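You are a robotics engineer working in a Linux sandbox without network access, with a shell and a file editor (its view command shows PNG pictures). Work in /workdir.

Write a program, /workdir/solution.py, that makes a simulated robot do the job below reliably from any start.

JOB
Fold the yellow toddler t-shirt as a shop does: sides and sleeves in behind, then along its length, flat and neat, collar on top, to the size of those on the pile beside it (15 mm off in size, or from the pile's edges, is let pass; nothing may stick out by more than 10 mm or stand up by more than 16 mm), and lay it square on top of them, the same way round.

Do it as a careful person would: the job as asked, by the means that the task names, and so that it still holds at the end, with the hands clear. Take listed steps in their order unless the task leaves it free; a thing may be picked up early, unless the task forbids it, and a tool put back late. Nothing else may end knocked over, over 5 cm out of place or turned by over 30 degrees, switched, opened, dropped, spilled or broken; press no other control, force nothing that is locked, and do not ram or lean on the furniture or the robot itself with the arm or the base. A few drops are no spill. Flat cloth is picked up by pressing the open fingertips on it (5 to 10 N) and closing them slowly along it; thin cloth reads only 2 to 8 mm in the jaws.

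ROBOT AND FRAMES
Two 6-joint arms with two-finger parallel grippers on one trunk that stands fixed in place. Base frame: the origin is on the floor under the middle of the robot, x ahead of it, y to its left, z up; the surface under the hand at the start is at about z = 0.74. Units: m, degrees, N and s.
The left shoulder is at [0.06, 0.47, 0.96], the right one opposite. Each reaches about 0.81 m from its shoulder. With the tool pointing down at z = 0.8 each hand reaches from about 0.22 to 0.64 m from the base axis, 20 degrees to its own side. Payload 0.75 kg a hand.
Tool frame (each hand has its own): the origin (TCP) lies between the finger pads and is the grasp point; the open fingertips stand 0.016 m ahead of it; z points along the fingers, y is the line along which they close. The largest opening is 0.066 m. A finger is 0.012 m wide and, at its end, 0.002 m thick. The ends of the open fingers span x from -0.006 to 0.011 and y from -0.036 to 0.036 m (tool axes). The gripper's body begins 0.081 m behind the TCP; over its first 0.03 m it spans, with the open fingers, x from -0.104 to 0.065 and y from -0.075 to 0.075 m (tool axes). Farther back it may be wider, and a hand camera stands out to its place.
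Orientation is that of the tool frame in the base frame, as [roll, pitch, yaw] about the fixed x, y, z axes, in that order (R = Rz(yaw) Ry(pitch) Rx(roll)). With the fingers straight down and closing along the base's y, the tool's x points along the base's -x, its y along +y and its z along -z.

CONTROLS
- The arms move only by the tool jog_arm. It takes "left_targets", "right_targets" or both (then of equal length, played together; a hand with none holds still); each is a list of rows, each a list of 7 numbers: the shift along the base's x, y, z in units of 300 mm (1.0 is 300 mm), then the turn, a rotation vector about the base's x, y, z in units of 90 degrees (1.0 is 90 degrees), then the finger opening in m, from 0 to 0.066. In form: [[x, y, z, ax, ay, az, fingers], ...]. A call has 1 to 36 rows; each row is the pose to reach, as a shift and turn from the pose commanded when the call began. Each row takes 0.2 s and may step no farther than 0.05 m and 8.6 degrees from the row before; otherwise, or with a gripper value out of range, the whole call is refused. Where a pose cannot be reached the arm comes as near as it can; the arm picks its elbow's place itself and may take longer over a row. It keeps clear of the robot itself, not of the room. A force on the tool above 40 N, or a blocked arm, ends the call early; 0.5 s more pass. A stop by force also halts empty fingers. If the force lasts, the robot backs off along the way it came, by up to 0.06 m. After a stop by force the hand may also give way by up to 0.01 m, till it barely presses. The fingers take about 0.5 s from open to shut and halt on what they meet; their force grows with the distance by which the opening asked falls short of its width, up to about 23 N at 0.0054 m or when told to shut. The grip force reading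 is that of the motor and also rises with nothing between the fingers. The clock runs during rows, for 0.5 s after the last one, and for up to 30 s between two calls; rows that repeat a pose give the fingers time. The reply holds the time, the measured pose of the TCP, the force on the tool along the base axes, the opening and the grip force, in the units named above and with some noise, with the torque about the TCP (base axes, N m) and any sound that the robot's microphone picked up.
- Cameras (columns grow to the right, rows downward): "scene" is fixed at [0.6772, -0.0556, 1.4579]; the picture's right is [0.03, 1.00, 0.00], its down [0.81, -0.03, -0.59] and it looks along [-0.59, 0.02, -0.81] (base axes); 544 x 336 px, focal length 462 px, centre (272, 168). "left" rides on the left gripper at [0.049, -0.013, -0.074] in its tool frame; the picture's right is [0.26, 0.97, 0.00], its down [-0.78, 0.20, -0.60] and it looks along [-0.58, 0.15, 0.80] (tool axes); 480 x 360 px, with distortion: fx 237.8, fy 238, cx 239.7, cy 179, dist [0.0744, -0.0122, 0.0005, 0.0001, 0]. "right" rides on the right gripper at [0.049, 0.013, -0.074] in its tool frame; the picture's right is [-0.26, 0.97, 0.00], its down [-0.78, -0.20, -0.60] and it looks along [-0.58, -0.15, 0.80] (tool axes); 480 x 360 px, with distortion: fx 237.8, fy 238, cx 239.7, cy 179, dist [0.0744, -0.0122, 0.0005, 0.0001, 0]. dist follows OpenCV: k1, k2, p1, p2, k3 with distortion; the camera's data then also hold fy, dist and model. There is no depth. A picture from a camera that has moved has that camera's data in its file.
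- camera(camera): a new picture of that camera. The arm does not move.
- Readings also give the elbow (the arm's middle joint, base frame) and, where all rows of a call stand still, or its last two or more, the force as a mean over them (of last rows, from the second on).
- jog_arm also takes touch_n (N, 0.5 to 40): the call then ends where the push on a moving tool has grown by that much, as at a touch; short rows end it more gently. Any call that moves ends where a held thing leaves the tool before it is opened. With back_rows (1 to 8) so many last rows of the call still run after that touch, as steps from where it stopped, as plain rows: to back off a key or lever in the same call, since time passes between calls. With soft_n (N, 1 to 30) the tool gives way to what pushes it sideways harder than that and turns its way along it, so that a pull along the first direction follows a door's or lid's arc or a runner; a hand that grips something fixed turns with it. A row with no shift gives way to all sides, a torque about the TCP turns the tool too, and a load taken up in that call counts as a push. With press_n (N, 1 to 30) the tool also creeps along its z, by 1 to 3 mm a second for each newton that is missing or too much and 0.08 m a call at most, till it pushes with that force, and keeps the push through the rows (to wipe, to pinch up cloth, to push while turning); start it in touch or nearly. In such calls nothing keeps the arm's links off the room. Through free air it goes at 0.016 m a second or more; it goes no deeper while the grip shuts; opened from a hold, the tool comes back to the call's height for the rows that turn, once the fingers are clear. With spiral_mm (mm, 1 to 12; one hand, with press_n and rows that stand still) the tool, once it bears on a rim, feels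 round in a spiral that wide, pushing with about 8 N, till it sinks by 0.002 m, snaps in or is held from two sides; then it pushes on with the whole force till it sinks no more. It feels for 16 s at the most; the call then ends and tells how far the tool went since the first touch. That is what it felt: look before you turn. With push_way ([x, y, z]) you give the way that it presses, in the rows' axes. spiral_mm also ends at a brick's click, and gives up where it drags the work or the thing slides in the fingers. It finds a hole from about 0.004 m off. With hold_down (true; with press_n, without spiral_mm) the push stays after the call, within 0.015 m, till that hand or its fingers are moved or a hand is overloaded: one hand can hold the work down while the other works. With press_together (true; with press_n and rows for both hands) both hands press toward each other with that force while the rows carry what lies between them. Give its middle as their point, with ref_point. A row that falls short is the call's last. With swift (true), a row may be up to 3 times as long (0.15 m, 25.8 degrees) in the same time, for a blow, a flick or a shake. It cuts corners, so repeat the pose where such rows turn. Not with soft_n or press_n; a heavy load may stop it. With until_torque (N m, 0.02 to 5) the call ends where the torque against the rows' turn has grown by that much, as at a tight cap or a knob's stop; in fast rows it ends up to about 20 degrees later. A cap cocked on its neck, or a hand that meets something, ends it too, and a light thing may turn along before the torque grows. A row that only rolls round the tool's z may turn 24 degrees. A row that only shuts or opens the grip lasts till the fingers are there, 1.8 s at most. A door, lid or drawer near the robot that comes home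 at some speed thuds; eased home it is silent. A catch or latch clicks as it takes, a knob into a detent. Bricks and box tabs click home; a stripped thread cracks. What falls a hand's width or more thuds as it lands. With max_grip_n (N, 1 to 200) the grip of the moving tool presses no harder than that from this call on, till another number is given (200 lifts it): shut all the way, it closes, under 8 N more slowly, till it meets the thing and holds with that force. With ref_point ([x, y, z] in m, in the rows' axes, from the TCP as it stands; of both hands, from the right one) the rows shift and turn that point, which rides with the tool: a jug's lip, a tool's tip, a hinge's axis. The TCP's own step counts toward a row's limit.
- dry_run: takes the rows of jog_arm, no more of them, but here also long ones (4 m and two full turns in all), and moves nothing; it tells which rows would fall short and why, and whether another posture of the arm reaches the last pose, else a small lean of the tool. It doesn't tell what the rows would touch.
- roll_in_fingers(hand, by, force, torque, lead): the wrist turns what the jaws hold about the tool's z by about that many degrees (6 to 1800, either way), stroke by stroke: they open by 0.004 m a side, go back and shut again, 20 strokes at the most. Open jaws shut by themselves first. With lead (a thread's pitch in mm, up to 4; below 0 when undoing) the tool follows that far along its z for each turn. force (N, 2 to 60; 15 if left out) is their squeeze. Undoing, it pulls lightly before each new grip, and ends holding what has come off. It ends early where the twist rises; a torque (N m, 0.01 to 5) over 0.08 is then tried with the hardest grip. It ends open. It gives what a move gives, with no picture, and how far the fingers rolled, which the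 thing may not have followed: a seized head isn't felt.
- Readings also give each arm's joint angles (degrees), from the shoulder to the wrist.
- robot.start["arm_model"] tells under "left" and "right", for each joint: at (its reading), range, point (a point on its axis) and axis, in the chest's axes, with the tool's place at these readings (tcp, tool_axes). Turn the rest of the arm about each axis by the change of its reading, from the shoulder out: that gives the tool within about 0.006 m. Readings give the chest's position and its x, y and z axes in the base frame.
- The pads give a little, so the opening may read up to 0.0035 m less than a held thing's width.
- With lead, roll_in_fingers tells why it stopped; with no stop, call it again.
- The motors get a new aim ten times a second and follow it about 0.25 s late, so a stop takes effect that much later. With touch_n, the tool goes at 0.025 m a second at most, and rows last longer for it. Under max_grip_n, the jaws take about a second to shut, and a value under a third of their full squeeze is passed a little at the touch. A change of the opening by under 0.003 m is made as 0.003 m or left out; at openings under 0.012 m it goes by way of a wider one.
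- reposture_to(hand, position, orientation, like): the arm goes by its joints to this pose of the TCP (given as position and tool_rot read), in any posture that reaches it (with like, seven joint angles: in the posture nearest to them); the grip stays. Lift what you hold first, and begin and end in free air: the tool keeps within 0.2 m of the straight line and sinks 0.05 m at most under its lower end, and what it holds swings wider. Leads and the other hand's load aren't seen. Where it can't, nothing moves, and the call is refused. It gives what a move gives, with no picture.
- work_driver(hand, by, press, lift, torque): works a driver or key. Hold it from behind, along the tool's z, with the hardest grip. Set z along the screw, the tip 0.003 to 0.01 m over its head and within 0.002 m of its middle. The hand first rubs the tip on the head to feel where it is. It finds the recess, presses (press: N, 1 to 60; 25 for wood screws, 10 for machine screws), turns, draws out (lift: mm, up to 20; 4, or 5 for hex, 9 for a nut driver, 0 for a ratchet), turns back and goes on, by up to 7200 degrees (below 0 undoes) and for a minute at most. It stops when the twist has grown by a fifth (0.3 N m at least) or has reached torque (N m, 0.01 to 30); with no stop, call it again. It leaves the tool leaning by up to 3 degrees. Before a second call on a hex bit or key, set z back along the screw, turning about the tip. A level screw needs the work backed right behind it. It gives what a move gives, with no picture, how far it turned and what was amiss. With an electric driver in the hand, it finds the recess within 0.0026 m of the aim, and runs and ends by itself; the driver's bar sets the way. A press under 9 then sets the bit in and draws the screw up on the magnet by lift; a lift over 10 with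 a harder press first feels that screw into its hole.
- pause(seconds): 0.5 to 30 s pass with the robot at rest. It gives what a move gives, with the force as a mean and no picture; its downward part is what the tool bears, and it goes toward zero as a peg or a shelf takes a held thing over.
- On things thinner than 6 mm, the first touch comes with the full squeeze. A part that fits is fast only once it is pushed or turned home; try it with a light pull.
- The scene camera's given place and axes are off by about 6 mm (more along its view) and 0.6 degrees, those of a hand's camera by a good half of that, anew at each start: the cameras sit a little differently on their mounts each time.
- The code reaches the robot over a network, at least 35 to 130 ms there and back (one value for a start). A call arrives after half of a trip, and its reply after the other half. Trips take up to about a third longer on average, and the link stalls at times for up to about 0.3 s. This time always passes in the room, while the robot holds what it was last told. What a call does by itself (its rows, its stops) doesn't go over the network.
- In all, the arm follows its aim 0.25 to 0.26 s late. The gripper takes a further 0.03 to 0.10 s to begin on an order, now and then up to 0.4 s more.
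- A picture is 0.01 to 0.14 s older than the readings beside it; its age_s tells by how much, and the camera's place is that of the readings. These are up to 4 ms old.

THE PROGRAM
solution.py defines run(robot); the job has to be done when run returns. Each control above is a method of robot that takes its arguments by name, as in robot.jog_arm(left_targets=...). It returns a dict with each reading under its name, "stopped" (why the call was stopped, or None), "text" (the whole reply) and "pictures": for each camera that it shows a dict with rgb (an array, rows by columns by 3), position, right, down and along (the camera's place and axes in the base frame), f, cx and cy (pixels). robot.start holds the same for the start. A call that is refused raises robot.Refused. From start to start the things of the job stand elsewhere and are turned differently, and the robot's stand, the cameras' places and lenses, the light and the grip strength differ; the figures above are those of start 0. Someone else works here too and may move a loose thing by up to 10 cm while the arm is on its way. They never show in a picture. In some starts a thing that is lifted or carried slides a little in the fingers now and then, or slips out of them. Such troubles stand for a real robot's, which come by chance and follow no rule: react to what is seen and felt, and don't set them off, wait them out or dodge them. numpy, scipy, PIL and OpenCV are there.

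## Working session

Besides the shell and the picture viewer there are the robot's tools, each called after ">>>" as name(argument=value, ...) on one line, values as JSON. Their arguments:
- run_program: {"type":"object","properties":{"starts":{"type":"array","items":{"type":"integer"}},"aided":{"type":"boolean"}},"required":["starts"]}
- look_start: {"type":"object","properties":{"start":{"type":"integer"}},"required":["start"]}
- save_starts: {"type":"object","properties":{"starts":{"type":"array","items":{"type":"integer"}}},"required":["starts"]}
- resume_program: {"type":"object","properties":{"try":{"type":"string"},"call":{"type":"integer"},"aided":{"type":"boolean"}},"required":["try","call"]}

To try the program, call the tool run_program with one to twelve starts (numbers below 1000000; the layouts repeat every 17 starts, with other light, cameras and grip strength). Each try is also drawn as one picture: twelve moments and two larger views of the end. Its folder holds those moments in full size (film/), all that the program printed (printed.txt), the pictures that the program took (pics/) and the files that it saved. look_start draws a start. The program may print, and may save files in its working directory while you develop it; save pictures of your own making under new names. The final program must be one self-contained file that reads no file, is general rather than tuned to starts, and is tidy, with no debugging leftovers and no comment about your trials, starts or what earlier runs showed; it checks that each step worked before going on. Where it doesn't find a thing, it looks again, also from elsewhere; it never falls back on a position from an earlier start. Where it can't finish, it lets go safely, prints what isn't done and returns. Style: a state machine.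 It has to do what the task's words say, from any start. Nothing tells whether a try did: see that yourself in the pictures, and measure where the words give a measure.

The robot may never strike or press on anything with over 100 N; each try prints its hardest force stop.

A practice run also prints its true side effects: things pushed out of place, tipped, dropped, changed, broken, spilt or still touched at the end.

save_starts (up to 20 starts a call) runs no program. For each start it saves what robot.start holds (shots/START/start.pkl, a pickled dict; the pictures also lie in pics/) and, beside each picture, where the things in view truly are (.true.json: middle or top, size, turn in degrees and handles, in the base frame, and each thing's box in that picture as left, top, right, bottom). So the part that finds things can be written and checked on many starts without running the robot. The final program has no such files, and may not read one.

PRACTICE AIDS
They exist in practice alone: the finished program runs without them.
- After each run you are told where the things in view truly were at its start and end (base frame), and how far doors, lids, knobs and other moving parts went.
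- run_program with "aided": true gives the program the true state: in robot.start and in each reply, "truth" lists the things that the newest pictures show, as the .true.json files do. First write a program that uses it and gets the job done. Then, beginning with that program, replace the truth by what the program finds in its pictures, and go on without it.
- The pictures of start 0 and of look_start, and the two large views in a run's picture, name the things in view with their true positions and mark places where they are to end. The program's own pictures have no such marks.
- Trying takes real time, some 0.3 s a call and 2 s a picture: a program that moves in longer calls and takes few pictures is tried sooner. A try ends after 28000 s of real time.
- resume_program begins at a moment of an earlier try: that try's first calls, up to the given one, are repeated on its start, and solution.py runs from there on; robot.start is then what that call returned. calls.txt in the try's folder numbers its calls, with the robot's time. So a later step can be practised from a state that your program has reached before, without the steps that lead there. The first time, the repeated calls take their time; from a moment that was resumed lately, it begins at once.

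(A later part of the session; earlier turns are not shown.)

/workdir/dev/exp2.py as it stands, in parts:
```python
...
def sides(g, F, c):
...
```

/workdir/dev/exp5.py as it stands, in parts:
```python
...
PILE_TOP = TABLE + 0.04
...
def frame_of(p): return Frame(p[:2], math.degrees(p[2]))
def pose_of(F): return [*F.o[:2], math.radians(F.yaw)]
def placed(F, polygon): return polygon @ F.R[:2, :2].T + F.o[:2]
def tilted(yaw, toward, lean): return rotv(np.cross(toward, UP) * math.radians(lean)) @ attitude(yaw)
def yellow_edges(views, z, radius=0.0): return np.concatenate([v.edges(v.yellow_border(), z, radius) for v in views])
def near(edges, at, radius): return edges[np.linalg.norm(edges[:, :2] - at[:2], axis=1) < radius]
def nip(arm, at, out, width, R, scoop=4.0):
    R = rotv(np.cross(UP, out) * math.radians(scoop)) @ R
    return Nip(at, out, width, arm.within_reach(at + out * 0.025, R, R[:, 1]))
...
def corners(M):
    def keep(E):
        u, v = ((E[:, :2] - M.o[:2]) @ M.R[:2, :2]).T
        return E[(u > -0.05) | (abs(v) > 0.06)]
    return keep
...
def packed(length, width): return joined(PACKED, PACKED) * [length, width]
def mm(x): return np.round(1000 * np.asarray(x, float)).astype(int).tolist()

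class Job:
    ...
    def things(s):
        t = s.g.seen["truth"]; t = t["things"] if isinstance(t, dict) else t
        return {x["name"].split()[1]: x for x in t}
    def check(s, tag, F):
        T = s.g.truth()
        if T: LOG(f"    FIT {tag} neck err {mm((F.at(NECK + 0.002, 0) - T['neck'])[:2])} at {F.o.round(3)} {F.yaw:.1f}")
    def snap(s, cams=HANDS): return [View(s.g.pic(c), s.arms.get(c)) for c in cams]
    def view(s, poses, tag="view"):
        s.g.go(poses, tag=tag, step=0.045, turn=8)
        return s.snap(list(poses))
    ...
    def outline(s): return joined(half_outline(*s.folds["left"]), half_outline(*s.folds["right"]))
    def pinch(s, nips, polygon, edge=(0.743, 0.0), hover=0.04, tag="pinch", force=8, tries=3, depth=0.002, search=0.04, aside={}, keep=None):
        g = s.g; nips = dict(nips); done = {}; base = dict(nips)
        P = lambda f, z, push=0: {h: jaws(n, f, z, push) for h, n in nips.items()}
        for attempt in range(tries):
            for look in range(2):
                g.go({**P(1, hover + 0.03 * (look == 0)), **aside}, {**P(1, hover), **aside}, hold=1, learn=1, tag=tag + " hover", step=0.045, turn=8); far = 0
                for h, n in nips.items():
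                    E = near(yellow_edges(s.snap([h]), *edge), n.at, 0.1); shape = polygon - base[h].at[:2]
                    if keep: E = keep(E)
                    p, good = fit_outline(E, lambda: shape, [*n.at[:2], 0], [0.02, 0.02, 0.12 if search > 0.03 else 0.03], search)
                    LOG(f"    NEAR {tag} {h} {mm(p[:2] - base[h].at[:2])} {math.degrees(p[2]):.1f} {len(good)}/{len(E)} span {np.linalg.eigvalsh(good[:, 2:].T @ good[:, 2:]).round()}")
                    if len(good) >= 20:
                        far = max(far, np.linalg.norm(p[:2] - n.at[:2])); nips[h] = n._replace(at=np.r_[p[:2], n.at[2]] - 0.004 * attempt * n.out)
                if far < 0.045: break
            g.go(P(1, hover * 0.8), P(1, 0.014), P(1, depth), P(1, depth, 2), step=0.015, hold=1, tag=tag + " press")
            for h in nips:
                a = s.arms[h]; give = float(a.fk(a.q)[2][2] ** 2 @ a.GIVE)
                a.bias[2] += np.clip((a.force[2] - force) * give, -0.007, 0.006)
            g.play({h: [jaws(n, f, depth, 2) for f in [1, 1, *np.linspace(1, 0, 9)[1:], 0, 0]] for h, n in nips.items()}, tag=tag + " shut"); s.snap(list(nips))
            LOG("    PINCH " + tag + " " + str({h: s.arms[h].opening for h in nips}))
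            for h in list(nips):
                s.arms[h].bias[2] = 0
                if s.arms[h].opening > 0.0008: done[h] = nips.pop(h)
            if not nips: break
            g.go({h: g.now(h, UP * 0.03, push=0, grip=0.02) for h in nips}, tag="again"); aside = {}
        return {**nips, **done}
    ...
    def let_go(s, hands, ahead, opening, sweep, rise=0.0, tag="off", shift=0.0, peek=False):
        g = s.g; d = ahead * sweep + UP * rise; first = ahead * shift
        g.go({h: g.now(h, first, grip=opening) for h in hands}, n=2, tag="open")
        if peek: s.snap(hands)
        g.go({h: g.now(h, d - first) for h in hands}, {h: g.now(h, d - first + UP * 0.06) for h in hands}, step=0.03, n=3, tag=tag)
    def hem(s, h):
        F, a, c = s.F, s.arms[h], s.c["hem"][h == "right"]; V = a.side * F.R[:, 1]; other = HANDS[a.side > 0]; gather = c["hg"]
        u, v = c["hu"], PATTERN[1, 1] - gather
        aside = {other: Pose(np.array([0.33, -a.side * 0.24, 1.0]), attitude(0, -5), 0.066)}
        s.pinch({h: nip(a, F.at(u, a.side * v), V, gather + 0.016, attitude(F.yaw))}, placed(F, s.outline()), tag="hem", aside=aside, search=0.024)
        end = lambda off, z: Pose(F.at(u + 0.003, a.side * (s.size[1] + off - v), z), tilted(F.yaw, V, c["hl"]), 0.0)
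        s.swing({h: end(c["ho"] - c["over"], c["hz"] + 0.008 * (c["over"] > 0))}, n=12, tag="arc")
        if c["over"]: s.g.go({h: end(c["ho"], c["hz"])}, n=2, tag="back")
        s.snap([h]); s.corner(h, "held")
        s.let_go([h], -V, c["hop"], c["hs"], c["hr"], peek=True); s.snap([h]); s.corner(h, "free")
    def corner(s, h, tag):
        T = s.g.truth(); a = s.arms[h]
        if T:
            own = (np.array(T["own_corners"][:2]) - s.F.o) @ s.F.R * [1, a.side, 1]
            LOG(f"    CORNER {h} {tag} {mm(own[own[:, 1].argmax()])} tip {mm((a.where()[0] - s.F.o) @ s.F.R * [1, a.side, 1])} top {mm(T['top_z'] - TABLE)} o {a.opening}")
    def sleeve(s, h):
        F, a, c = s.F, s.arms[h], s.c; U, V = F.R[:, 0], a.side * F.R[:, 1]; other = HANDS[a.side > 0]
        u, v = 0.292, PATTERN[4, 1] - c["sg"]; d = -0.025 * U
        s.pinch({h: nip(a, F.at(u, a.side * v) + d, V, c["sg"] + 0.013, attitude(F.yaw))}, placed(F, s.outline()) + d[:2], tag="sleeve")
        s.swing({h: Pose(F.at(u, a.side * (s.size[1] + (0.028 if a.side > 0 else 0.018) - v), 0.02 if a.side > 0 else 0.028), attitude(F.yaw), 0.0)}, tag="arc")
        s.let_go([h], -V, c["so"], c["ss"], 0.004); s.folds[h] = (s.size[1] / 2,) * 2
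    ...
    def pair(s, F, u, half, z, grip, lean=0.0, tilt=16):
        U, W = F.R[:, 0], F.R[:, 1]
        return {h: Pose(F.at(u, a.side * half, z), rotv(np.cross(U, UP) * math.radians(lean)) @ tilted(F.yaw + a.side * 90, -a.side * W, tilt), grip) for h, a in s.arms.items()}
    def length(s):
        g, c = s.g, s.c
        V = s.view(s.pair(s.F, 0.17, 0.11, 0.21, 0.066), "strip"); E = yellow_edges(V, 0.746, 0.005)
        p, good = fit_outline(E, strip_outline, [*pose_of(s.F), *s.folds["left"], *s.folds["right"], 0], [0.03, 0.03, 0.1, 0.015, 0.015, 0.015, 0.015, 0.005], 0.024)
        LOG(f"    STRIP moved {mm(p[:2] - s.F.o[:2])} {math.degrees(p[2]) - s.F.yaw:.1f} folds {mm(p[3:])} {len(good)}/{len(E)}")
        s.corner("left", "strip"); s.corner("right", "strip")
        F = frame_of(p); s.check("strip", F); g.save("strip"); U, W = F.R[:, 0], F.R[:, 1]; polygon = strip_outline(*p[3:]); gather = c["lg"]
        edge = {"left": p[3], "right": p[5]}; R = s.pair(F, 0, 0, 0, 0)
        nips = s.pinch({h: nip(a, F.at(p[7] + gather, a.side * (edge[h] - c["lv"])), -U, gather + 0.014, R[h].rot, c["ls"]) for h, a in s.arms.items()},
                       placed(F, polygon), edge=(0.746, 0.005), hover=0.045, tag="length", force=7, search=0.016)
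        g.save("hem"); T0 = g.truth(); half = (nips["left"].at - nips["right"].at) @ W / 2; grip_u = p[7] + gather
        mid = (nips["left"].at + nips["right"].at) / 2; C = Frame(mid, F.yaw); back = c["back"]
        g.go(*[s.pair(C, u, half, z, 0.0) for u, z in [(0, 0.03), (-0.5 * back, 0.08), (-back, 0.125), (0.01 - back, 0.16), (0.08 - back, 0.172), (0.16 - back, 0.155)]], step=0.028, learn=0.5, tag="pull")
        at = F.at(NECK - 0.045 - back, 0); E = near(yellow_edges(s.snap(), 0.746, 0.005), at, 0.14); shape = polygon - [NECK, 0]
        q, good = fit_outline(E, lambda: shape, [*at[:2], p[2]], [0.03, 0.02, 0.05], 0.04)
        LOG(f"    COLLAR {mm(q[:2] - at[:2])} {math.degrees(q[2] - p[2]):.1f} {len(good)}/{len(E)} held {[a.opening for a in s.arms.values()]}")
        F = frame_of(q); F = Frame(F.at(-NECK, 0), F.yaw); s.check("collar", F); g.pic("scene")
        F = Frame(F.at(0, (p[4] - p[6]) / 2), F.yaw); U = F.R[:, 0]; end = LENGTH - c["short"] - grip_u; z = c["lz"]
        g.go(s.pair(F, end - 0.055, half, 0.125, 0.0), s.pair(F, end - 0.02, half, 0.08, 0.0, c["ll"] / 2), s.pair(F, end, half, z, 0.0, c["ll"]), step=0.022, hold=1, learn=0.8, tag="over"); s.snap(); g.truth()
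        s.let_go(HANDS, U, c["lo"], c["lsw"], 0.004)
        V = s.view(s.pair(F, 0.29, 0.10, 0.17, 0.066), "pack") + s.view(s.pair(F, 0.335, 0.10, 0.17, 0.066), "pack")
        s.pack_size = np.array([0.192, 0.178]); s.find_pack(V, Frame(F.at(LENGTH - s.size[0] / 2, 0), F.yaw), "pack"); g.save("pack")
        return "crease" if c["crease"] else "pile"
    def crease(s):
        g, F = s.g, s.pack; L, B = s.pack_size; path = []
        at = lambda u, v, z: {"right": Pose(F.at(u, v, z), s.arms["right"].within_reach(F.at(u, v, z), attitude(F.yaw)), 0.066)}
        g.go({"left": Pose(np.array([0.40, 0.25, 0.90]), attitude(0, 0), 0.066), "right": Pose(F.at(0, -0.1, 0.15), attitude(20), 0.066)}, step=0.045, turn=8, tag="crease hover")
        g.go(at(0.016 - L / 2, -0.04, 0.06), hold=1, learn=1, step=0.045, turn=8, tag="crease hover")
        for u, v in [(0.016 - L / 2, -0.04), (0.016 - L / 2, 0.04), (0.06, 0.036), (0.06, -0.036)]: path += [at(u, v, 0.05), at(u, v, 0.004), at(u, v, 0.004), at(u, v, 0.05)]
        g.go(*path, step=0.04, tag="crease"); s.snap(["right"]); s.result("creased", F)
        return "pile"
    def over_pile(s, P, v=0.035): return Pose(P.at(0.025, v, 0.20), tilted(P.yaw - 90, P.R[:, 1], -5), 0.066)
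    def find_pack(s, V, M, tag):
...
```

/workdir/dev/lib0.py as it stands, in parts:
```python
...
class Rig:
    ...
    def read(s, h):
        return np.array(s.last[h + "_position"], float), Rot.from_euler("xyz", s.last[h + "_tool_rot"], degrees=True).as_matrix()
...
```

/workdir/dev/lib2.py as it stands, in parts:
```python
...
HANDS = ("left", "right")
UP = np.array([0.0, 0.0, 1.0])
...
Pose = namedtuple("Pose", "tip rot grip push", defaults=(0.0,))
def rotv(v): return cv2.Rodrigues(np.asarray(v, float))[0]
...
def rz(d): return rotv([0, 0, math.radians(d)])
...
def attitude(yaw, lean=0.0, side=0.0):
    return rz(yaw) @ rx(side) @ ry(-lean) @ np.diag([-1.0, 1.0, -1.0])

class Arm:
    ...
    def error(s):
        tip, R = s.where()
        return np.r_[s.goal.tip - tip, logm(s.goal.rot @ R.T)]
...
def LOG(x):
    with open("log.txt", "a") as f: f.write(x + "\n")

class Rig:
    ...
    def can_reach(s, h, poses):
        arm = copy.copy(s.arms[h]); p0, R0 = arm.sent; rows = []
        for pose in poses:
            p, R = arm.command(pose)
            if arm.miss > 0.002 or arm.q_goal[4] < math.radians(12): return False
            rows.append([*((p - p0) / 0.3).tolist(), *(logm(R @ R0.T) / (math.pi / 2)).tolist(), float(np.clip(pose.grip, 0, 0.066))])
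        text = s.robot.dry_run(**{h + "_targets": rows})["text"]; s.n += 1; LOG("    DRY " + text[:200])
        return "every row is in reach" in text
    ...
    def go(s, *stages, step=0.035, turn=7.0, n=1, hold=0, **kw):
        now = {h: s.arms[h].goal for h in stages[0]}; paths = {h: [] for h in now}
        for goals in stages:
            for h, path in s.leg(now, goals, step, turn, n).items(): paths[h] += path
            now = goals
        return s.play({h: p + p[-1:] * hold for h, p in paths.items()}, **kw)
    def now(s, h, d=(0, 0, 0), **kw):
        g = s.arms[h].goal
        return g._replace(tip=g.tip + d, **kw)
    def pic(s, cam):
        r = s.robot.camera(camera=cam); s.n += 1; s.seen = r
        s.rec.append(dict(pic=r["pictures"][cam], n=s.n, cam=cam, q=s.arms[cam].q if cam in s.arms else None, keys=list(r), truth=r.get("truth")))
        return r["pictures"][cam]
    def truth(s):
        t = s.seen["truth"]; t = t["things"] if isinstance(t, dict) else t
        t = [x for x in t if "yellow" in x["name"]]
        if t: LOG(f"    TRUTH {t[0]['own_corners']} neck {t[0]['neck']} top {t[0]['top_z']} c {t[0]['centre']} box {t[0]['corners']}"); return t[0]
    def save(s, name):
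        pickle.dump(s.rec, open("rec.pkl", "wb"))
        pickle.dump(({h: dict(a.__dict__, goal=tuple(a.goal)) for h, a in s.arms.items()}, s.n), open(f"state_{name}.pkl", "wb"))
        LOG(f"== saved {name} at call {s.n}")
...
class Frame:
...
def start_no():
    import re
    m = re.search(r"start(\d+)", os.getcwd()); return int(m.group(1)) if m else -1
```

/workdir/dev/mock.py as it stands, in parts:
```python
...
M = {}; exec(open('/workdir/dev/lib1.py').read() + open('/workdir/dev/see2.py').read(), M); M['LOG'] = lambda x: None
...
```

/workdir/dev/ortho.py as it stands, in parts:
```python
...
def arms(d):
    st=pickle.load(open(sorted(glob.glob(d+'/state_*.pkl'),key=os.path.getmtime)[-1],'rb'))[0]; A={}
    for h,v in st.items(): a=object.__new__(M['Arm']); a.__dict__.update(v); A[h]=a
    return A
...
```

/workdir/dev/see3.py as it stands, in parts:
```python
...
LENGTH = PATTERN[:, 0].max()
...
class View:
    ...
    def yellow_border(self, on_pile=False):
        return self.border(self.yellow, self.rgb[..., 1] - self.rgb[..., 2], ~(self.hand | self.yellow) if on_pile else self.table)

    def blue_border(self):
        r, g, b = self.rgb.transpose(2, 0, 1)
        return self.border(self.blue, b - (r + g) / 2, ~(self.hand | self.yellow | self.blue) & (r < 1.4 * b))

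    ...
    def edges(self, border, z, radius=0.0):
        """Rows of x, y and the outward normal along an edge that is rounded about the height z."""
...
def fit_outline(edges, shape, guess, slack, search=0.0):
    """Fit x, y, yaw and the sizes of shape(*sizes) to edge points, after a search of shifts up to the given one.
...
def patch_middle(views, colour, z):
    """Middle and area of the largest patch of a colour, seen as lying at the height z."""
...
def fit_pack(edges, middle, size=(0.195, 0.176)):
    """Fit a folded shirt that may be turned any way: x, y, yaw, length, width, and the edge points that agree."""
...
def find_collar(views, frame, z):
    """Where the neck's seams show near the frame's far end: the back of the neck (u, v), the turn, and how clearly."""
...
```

```bash
cd /workdir/dev; python3 - <<'E'
s=open('exp5.py').read()
# sleeves
s=s.replace("(0.028 if a.side > 0 else 0.018)","(0.035 if a.side > 0 else 0.025)")
# pinch: success threshold by force-normalised opening
s=s.replace("aside={}, keep=None):","aside={}, keep=None, least=0.0, along=None):")
s=s.replace("""far = max(far, np.linalg.norm(p[:2] - n.at[:2])); nips[h]""","""if along is not None: p[:2] -= along[:2] * ((p[:2] - base[h].at[:2]) @ along[:2])
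                        far = max(far, np.linalg.norm(p[:2] - n.at[:2])); nips[h]""")
s=s.replace("""str({h: s.arms[h].opening for h in nips}))""","""str({h: (s.arms[h].opening, g.last[h + "_finger_force"]) for h in nips}))""")
s=s.replace("if s.arms[h].opening > 0.0008: done[h]","if s.arms[h].opening > 0.0008 and s.arms[h].opening + 0.0001 * g.last[h + '_finger_force'] > least: done[h]")
s=s.replace("""g.go({h: g.now(h, UP * 0.03, push=0, grip=0.02) for h in nips}, tag="again"); aside = {}""","""g.go(P(1, depth + 0.003), P(1, 0.03), n=3, tag="again"); aside = {}""")
# length: pre-shear
a=s.index("        F = Frame(F.at(0, (p[4] - p[6]) / 2), F.yaw); U"); b=s.index("        V = s.view(s.pair(F, 0.29")
s=s[:a]+'''        F = Frame(F.at(0, (p[4] - p[6]) / 2), F.yaw); end = LENGTH - c["short"] - grip_u; z = c["lz"]
        E = Frame(F.at(end, -c["pre"] * 0.9), F.yaw - math.degrees(c["pre"] / 0.19)); U = E.R[:, 0]
        g.go(s.pair(E, -0.055, half, 0.125, 0.0), s.pair(E, -0.02, half, 0.08, 0.0), s.pair(E, 0, half, z, 0.0), step=0.022, hold=1, learn=0.8, tag="over"); g.truth()
        s.let_go(HANDS, U, c["lo"], c["lsw"], 0.004)
'''+s[b:]
s=s.replace("""s.snap([h]); s.corner(h, "held")\n""","\n").replace(", peek=True); s.snap([h]); s.corner(h, \"free\")",")").replace("""tag=tag + " shut"); s.snap(list(nips))""","""tag=tag + " shut")""")
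s=s.replace("""s.check("collar", F); g.pic("scene")""","""s.check("collar", F)""")
s=s.replace("for u, v in [(0.016 - L / 2, -0.04), (0.016 - L / 2, 0.04), (0.06, 0.036), (0.06, -0.036)]","for u, v in [(0.018 - L / 2, -0.04), (0.018 - L / 2, 0.04), (0.06, 0.036), (0.06, -0.036)]")
a=s.index("    def over_pile")
s=s[:a]+'''    def over_pile(s, P, v, u=0.025): return Pose(np.r_[P.at(u, v)[:2], PILE_TOP + 0.19], tilted(P.yaw - 90, P.R[:, 1], 12), 0.066)
    def find_pack(s, V, M, tag):
        E = corners(M)(near(yellow_edges(V, 0.753, 0.010), M.o, 0.2))
        p, good = fit_outline(E, packed, [*pose_of(M), *s.pack_size], [0.03, 0.03, 0.2, 0.012, 0.012], 0.032)
        LOG(f"    FIND {tag} {mm((np.r_[p[:2], 0] - M.o) @ M.R)[:2]} {math.degrees(p[2]) - M.yaw:.1f} size {mm(p[3:])} at {p[:2].round(3)} {len(good)}/{len(E)}")
        s.pack, s.pack_size = frame_of(p), p[3:]; s.result(tag, s.pack)
    def find_pile(s, V, tag):
        middle, area = patch_middle(V, "blue", PILE_TOP - 0.01); B = s.things()["blue"]
        E = np.concatenate([v.edges(v.blue_border(), PILE_TOP - 0.009, 0.008) for v in V]); p, good = fit_pack(E, middle); s.P = frame_of(p); s.P.o[2] = PILE_TOP
        s.T = Frame(B["centre"], B["yaw"] + 90); s.T.o[2] = PILE_TOP
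        LOG(f"    PILE {tag} err {mm((s.P.o - s.T.o) @ s.T.R)[:2]} {s.P.yaw - s.T.yaw:.1f} size {mm(p[3:])} {len(good)}/{len(E)} {B['centre']} {B['yaw'] + 90}")
        if np.linalg.norm(s.T.o - s.P.o) > 0.015 or abs(s.T.yaw - s.P.yaw) > 4: s.P = s.T; LOG("    GUARD")
    def pile(s):
        s.g.go({"left": Pose(np.array([0.40, 0.25, 0.90]), attitude(0, 0), 0.066), "right": Pose(np.array([0.40, -0.33, 1.05]), attitude(-90, -5), 0.066)}, step=0.045, turn=8, tag="pile0")
        s.find_pile(s.snap(["right"]), "far")
        return "slide"
    def steer(s, tag):
        a = s.arms["right"]; bias = a.bias.copy()
        for _ in range(2):
            e = a.error() * [1, 1, 0, 0, 0, 1]
            if np.linalg.norm(e[:2]) < 0.0025 and abs(e[5]) < math.radians(1.2): break
            a.bias += e; s.g.go({"right": a.goal}, n=2, tag=tag + " steer")
        a.bias = bias
    def slide(s):
        g, c, a, F = s.g, s.c, s.arms["right"], s.pack
        def beside(): 
            G = Frame(s.P.at(0, 0.19 + c["pre"] / 4), s.P.yaw); G.o[0] = max(G.o[0], 0.275)
            if np.linalg.norm((G.at(c["pu"], 0.085) - a.shoulder)[:2]) > 0.61: c["es"] = 4; G = Frame(s.P.at(0, 0.184 + c["pre"] / 4), s.P.yaw)
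            return G
        G = beside(); a.reach = 0.592
        turn = G.yaw - F.yaw; z = c["sz"]
        at = lambda t, z: {"right": Pose(F.o + (G.o - F.o) * t + UP * z, attitude(F.yaw + turn * t), 0.066)}
        g.go({"right": Pose(F.at(0, 0, 0.15) - [0, 0.1 * (s.slides == 0), 0], attitude(F.yaw), 0.066)}, at(0, 0.09), at(0, 0.055), step=0.045, turn=8, hold=1, learn=1, tag="slide hover")
        g.go(at(0, z), step=0.02, hold=1, tag="slide press")
        g.go(*[at(t, z) for t in np.linspace(0, 1, 5)[1:]], step=0.018, turn=7, hold=1, tag="slide"); s.steer("slide")
        g.go(at(1, z), at(1, 0.07), step=0.02, tag="up")
        V = [s.view({"right": s.over_pile(G, v)}, "slid")[0] for v in (0.02, -0.06, -0.16, -0.24)]
        s.find_pile(V[2:], "near"); G = beside(); s.find_pack(V[:2], G, "slid"); s.result("slidT", Frame(s.T.at(0, 0.19), s.T.yaw)); g.save("slid")
        off = (s.pack.o - G.o) @ G.R; s.slides += 1
        return "slide" if s.slides < 2 and (abs(off[0]) > 0.007 or not -0.008 < off[1] < 0.014 or abs(s.pack.yaw - G.yaw) > 3.5) else "haul"
    def haul(s):
        g, c, a, F, P = s.g, s.c, s.arms["right"], s.pack, s.P; inner = c["inner"]; B = 0.18 + c["pre"] / 2; D = -P.R[:, 1]
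        eye = {"left": Pose(np.array([0.40, 0.21, 0.85]), attitude(-90, 30), 0.066)}
        n = s.pinch({"right": nip(a, F.at(c["pu"], B / 2 - inner), F.R[:, 1], inner + 0.018, attitude(F.yaw), c["es"])}, placed(F, packed(s.pack_size[0], B)),
                    edge=(0.753, 0.01), hover=0.06, tag="edge", depth=0.004, force=6, search=0.0, keep=corners(F), aside=eye, least=0.0062, along=F.R[:, 0])["right"]
        g.save("edge"); g.pic("left"); u0, v0 = ((n.at - P.o) @ P.R)[:2]; end = -0.077 - 0.85 * (0.03 - inner) - c["pre"] / 4
        share = lambda v: np.clip((v - 0.06) / (v0 - 0.06), 0, 1)
        def pose(v, z, lean):
            tip = P.at(c["pu"] + (u0 - c["pu"]) * share(v), v, z - 0.04)
            return {"right": Pose(tip, rotv(np.cross(D, UP) * math.radians(lean - c["es"])) @ rz((P.yaw - F.yaw) * (1 - share(v))) @ n.rot, 0.0)}
        g.go(pose(v0 - 0.005, 0.035, c["es"]), pose(v0 - 0.03, 0.07, 0), step=0.018, learn=0.5, tag="lift"); g.pic("left"); LOG(f"    LIFTED {a.opening}")
        for bl in (c["bl"], c["bl"] + 12, c["bl"] + 25, 0):
            if g.can_reach("right", [pose(*w)["right"] for w in ((0.1, 0.1, 0), (0.0, 0.15, bl / 2), (end, 0.06, bl), (end - 0.05, 0.07, bl))]): break
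        way = {"C": [[(v0 - 0.08, 0.11, 0), (0.10, 0.14, 0), (0.035, 0.165, 0)], [(-0.02, 0.15, bl / 3), (end + 0.022, 0.11, 0.7 * bl), (end + 0.008, 0.07, bl)]],
               "D": [[(v0 - 0.08, 0.11, 0), (0.10, 0.15, 0), (0.06, 0.195, 0)], [(0, 0.18, bl / 3), (end + 0.027, 0.125, 0.7 * bl), (end + 0.008, 0.07, bl)]]}[c["way"]]
        for part in way:
            g.go(*[pose(*w) for w in part], step=0.018, learn=0.6, tag="haul", hold=int(part is way[-1]))
            g.pic("left")
        V = s.snap(["right"])[0]; E = V.edges(V.blue_border(), PILE_TOP - 0.009, 0.008); u, v = ((E[:, :2] - P.o[:2]) @ P.R[:2, :2]).T
        v = v[(E[:, 2:] @ D[:2] > 0.8) & (abs(u) < 0.07) & (abs(v + 0.086) < 0.03)]; moved = np.clip(np.median(v) + 0.0825, -0.02, 0.008) if len(v) > 12 else 0.0
        LOG(f"    HELD {a.opening} lean {bl} edge {len(v)} moved {mm(moved)}"); s.result("held", s.T)
        g.go(pose(end + moved, c["ez"], bl), n=2, hold=1, tag="land"); s.snap(["right"]); s.result("landed", s.T)
        s.let_go(["right"], D, 0.02, 0.05, 0.008, shift=0.004); s.P = Frame(P.at(0, moved), P.yaw); s.P.o[2] = PILE_TOP
        s.inspect("laid"); g.save("laid")
        return "pat"
    def result(s, tag, F):
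        T = s.g.truth(); B = s.things().get("blue", {})
        if B and F is getattr(s, "T", None): F = s.T = Frame(B["centre"], B["yaw"] + 90); F.o[2] = PILE_TOP
        loc = lambda q: mm((np.array(q) - F.o) @ F.R)
        if T: LOG(f"    RESULT {tag} top {mm(T['top_z'] - F.o[2])} c {loc(T['centre'])} box {[loc(q) for q in T['corners']]} neck {loc(T['neck'])} own {[loc(q) for q in T['own_corners']]} blue {B.get('centre')} {B.get('yaw')}")
    def inspect(s, tag):
        V = [s.view({"right": s.over_pile(s.P, v, u)}, tag)[0] for u, v in ((0.025, -0.10), (-0.01, -0.035), (0.05, -0.035), (0.025, 0.03))]
        s.result(tag, s.T); s.g.pic("left"); s.neck, yaw, score = find_collar(V, s.P, 0.013)
        E = near(np.concatenate([v.edges(v.yellow_border(True), PILE_TOP + 0.012, 0.009) for v in V]), s.P.o, 0.18)
        uv, n = (E[:, :2] - s.P.o[:2]) @ s.P.R[:2, :2], E[:, 2:] @ s.P.R[:2, :2]; out = []
        for k, sign, lo, hi in ((1, 1, -0.08, -0.02), (1, 1, 0.02, 0.075), (1, -1, -0.08, -0.02), (1, -1, 0.02, 0.075), (0, -1, 0.055, 0.085), (0, -1, -0.085, -0.055)):
            m = (n[:, k] * sign > 0.7) & (uv[:, k] * sign > 0.05) & (uv[:, 1 - k] > lo) & (uv[:, 1 - k] < hi); out.append(np.median(uv[m, k]) if m.sum() > 3 else sign * 0.09)
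        s.sides = np.array(out); LOG(f"    SEEN {tag} neck {mm(s.neck)} {yaw:.0f} {score:.3f} left {mm(out[:2])} right {mm(out[2:4])} fold {mm(out[4:])}")
    def on_pile(s, u, v, z, yaw=0.0, grip=0.066):
        P = s.P
        return {"right": Pose(P.at(u, v, z), tilted(P.yaw - 90 + yaw, P.R[:, 0], -10 * (P.at(u, v)[0] < 0.28)), grip)}
    def pat(s):
        g, c, at = s.g, s.c, s.on_pile; path = []; fl, fr = np.clip(s.sides[4:], -0.11, -0.075); mid = np.clip(s.sides[:4].mean(), -0.015, 0.015)
        g.go(at(-0.045, 0.066, 0.06), hold=1, learn=1, step=0.045, turn=8, tag="pat hover")
        spots = [((fl + fr) / 2 + (fl - fr) * v / 0.14 + c["pf"] + 0.033, mid + v) for v in (0.068, 0.025, -0.025, -0.068)] + [(0.036, mid + v) for v in (-0.062, 0.0, 0.062)]
        for u, v in spots: path += [at(u, v, 0.05), at(u, v, c["pz"]), at(u, v, c["pz"]), at(u, v, 0.05)]
        g.go(*path, step=0.047, tag="pat"); s.inspect("patted"); g.save("patted")
        return "nudge"
    def nudge(s):
        g, c, at = s.g, s.c, s.on_pile; z = c["nz"]; dv = -s.neck[1]
        if abs(dv) < 0.006: return "again"
        u = 0.03; v = -0.04 * np.sign(-dv); turn = math.degrees(dv / 0.185); d = dv * (u + 0.095) / 0.185
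        g.go(at(u, v, 0.055), hold=1, learn=1, step=0.045, turn=8, tag="nudge hover")
        g.go(at(u, v, z), at(u, v, z), at(u, v + d, z, turn), step=0.02, n=2, tag="nudge"); s.steer("nudge")
        g.go(at(u, v + d, z, turn), at(u, v + d, 0.05, turn), step=0.025, tag="up"); s.snap(["right"]); s.result(f"nudged", s.T)
        return "again"
    def again(s):
        g, c, at = s.g, s.c, s.on_pile; path = []; fl, fr = np.clip(s.sides[4:], -0.11, -0.075); mid = np.clip(s.sides[:4].mean(), -0.015, 0.015)
        g.go(at(-0.045, 0.046, 0.06), hold=1, learn=1, step=0.045, turn=8, tag="pat hover")
        for u, v in [((fl + fr) / 2 + (fl - fr) * v / 0.14 + 0.034 - c["pf"] + 0.033, mid + v) for v in (0.047, 0.0, -0.047, -0.075)]: path += [at(u, v, 0.05), at(u, v, 0.001), at(u, v, 0.001), at(u, v, 0.05)]
        g.go(*path, step=0.049, tag="pat"); s.inspect("end")
        return None
'''
s=s.replace('''g.go({h: g.now(h, first, grip=opening)''','''g.go({h: g.now(h, first, grip=opening)''')
open('exp6.py','w').write(s)
open('e12.py','w').write('''H = dict(hg=0.023, hu=0.017, ho=0.008, over=0.02, hz=0.010, hl=0, hop=0.018, hs=0.035, hr=0.0)
BASE = dict(sg=0.025, so=0.02, ss=0.025, lg=0.02, lv=0.022, ls=6, back=0.045, short=0.016, lz=0.04, lo=0.024, lsw=0.025,
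            sz=0.010, ez=0.06, hem=[H, H], pz=0.004, nz=0.008)
KEYS = "pre pu inner way bl es crease pf".split()
VARIANTS = [
    (0.000, -.012, .026, "C", -35, 8, 1, .012),
    (0.012, -.012, .030, "C", -50, 8, 0, .022),
    (0.022, -.012, .034, "C", -35, 11, 1, .012),
    (0.000, .02, .026, "D", -50, 11, 0, .022),
    (0.012, .02, .030, "D", -35, 8, 1, .022),
    (0.022, .02, .036, "C", -50, 8, 0, .012),
    (0.000, -.012, .026, "D", -50, 8, 0, .022),
    (0.012, -.012, .030, "D", -35, 11, 1, .012),
    (0.022, -.012, .034, "D", -50, 8, 0, .022),
    (0.000, .02, .026, "C", -35, 8, 1, .012),
    (0.012, .02, .030, "C", -50, 11, 0, .012),
    (0.012, .005, .028, "C", -50, 8, 1, .022),
]
def run(robot):
    k = (start_no() // 17) % 12; v = dict(zip(KEYS, VARIANTS[k])); c = dict(BASE, **v); LOG(str(v))
    job = Job(robot, c); state = "survey"
    try:
        while state: state = getattr(job, state)()
    finally: job.g.save("last")
''')
E
(cat lib2.py see3.py; echo; cat exp6.py e12.py) > ../solution.py; grep -n "def hem" -A12 exp6.py; python3 mock.py 1225; grep -v "^    [lr] tip\|TRUTH" /tmp/mock/start1225/log.txt | tail -70 | cut -c1-170
```

```text
106:    def hem(s, h):
107-        F, a, c = s.F, s.arms[h], s.c["hem"][h == "right"]; V = a.side * F.R[:, 1]; other = HANDS[a.side > 0]; gather = c["hg"]
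108-        u, v = c["hu"], PATTERN[1, 1] - gather
109-        aside = {other: Pose(np.array([0.33, -a.side * 0.24, 1.0]), attitude(0, -5), 0.066)}
110-        s.pinch({h: nip(a, F.at(u, a.side * v), V, gather + 0.016, attitude(F.yaw))}, placed(F, s.outline()), tag="hem", aside=aside, search=0.024)
111-        end = lambda off, z: Pose(F.at(u + 0.003, a.side * (s.size[1] + off - v), z), tilted(F.yaw, V, c["hl"]), 0.0)
112-        s.swing({h: end(c["ho"] - c["over"], c["hz"] + 0.008 * (c["over"] > 0))}, n=12, tag="arc")
113-        if c["over"]: s.g.go({h: end(c["ho"], c["hz"])}, n=2, tag="back")
114-        
115-        s.let_go([h], -V, c["hop"], c["hs"], c["hr"])
116-    def corner(s, h, tag):
117-        T = s.g.truth(); a = s.arms[h]
118-        if T:
done, sim time 213.4
[98 slid] t=136.4 
[100 slid] t=137.4 
[102 slid] t=138.6 
[104 slid] t=139.6 
    turns [270. 273. 276. 265.]
    PILE near err [0, 1] -89.5 size [191, 208] 381/520 [0.45, -0.418, 0.77] 17.0
    GUARD
    FIND slid [0, 0] 0.0 size [198, 183] at [ 0.394 -0.236] 0/226
    RESULT slid top 8 c [111, 209, 2] box [[269, 404, 3], [-47, 409, 2], [-127, 119, 2], [146, -39, 3]] neck [284, 161, 2] own [[-127, 119, 2], [-47, 409, 2], [269, 404, 
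    RESULT slidT top 8 c [111, 209, 2] box [[269, 404, 3], [-47, 409, 2], [-127, 119, 2], [146, -39, 3]] neck [284, 161, 2] own [[-127, 119, 2], [-47, 409, 2], [269, 404,
== saved slid at call 105
[106 edge hover] t=143.0 
    NEAR edge right [0, 0] 0.0 0/114 span [0. 0.]
[108 edge press] t=145.0 
[109 edge shut] t=148.0 
    PINCH edge {'right': (0.002, 0.1)}
[110 again] t=149.8 
[111 edge hover] t=151.2 
    NEAR edge right [0, 0] 0.0 0/119 span [0. 0.]
[113 edge press] t=153.2 
[114 edge shut] t=156.2 
    PINCH edge {'right': (0.002, 0.1)}
[115 again] t=158.0 
[116 edge hover] t=159.4 
    NEAR edge right [0, 0] 0.0 0/118 span [0. 0.]
[118 edge press] t=161.4 
[119 edge shut] t=164.4 
    PINCH edge {'right': (0.002, 0.1)}
[120 again] t=166.2 
== saved edge at call 120
[122 lift] t=167.8 
    LIFTED 0.002
    DRY every row is in reach
[125 haul] t=171.0 
[127 haul] t=174.0 
    HELD 0.002 lean -35 edge 122 moved -4
    RESULT held top -32 c [111, 399, -38] box [[269, 594, -37], [-47, 599, -38], [-127, 309, -38], [146, 151, -37]] neck [284, 351, -38] own [[-127, 309, -38], [-47, 599,
[130 land] t=175.2 
    RESULT landed top -32 c [111, 399, -38] box [[269, 594, -37], [-47, 599, -38], [-127, 309, -38], [146, 151, -37]] neck [284, 351, -38] own [[-127, 309, -38], [-47, 59
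[132 open] t=176.2 
[133 off] t=178.0 
[134 laid] t=181.0 
[136 laid] t=182.0 
[138 laid] t=183.0 
[140 laid] t=184.0 
    RESULT laid top -32 c [111, 399, -38] box [[269, 594, -37], [-47, 599, -38], [-127, 309, -38], [146, 151, -37]] neck [284, 351, -38] own [[-127, 309, -38], [-47, 599,
    SEEN laid neck [15, -65] 15 0.000 left [90, 90] right [-90, -90] fold [-90, -90]
== saved laid at call 142
[143 pat hover] t=185.6 
[144 pat] t=192.6 
[145 patted] t=194.2 
[147 patted] t=195.2 
[149 patted] t=196.2 
[151 patted] t=197.2 
    RESULT patted top -32 c [111, 399, -38] box [[269, 594, -37], [-47, 599, -38], [-127, 309, -38], [146, 151, -37]] neck [284, 351, -38] own [[-127, 309, -38], [-47, 59
    SEEN patted neck [15, -65] 15 0.000 left [90, 90] right [-90, -90] fold [-90, -90]
== saved patted at call 153
[154 nudge hover] t=198.8 
[155 nudge] t=201.0 
[156 up] t=202.2 
    RESULT nudged top -32 c [111, 399, -38] box [[269, 594, -37], [-47, 599, -38], [-127, 309, -38], [146, 151, -37]] neck [284, 351, -38] own [[-127, 309, -38], [-47, 59
[158 pat hover] t=203.6 
[159 pat] t=209.0 
[160 end] t=210.4 
[162 end] t=211.4 
[164 end] t=212.4 
[166 end] t=213.4 
    RESULT end top -32 c [111, 399, -38] box [[269, 594, -37], [-47, 599, -38], [-127, 309, -38], [146, 151, -37]] neck [284, 351, -38] own [[-127, 309, -38], [-47, 599, 
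    SEEN end neck [15, -65] 15 0.000 left [90, 90] right [-90, -90] fold [-90, -90]
== saved last at call 168
```

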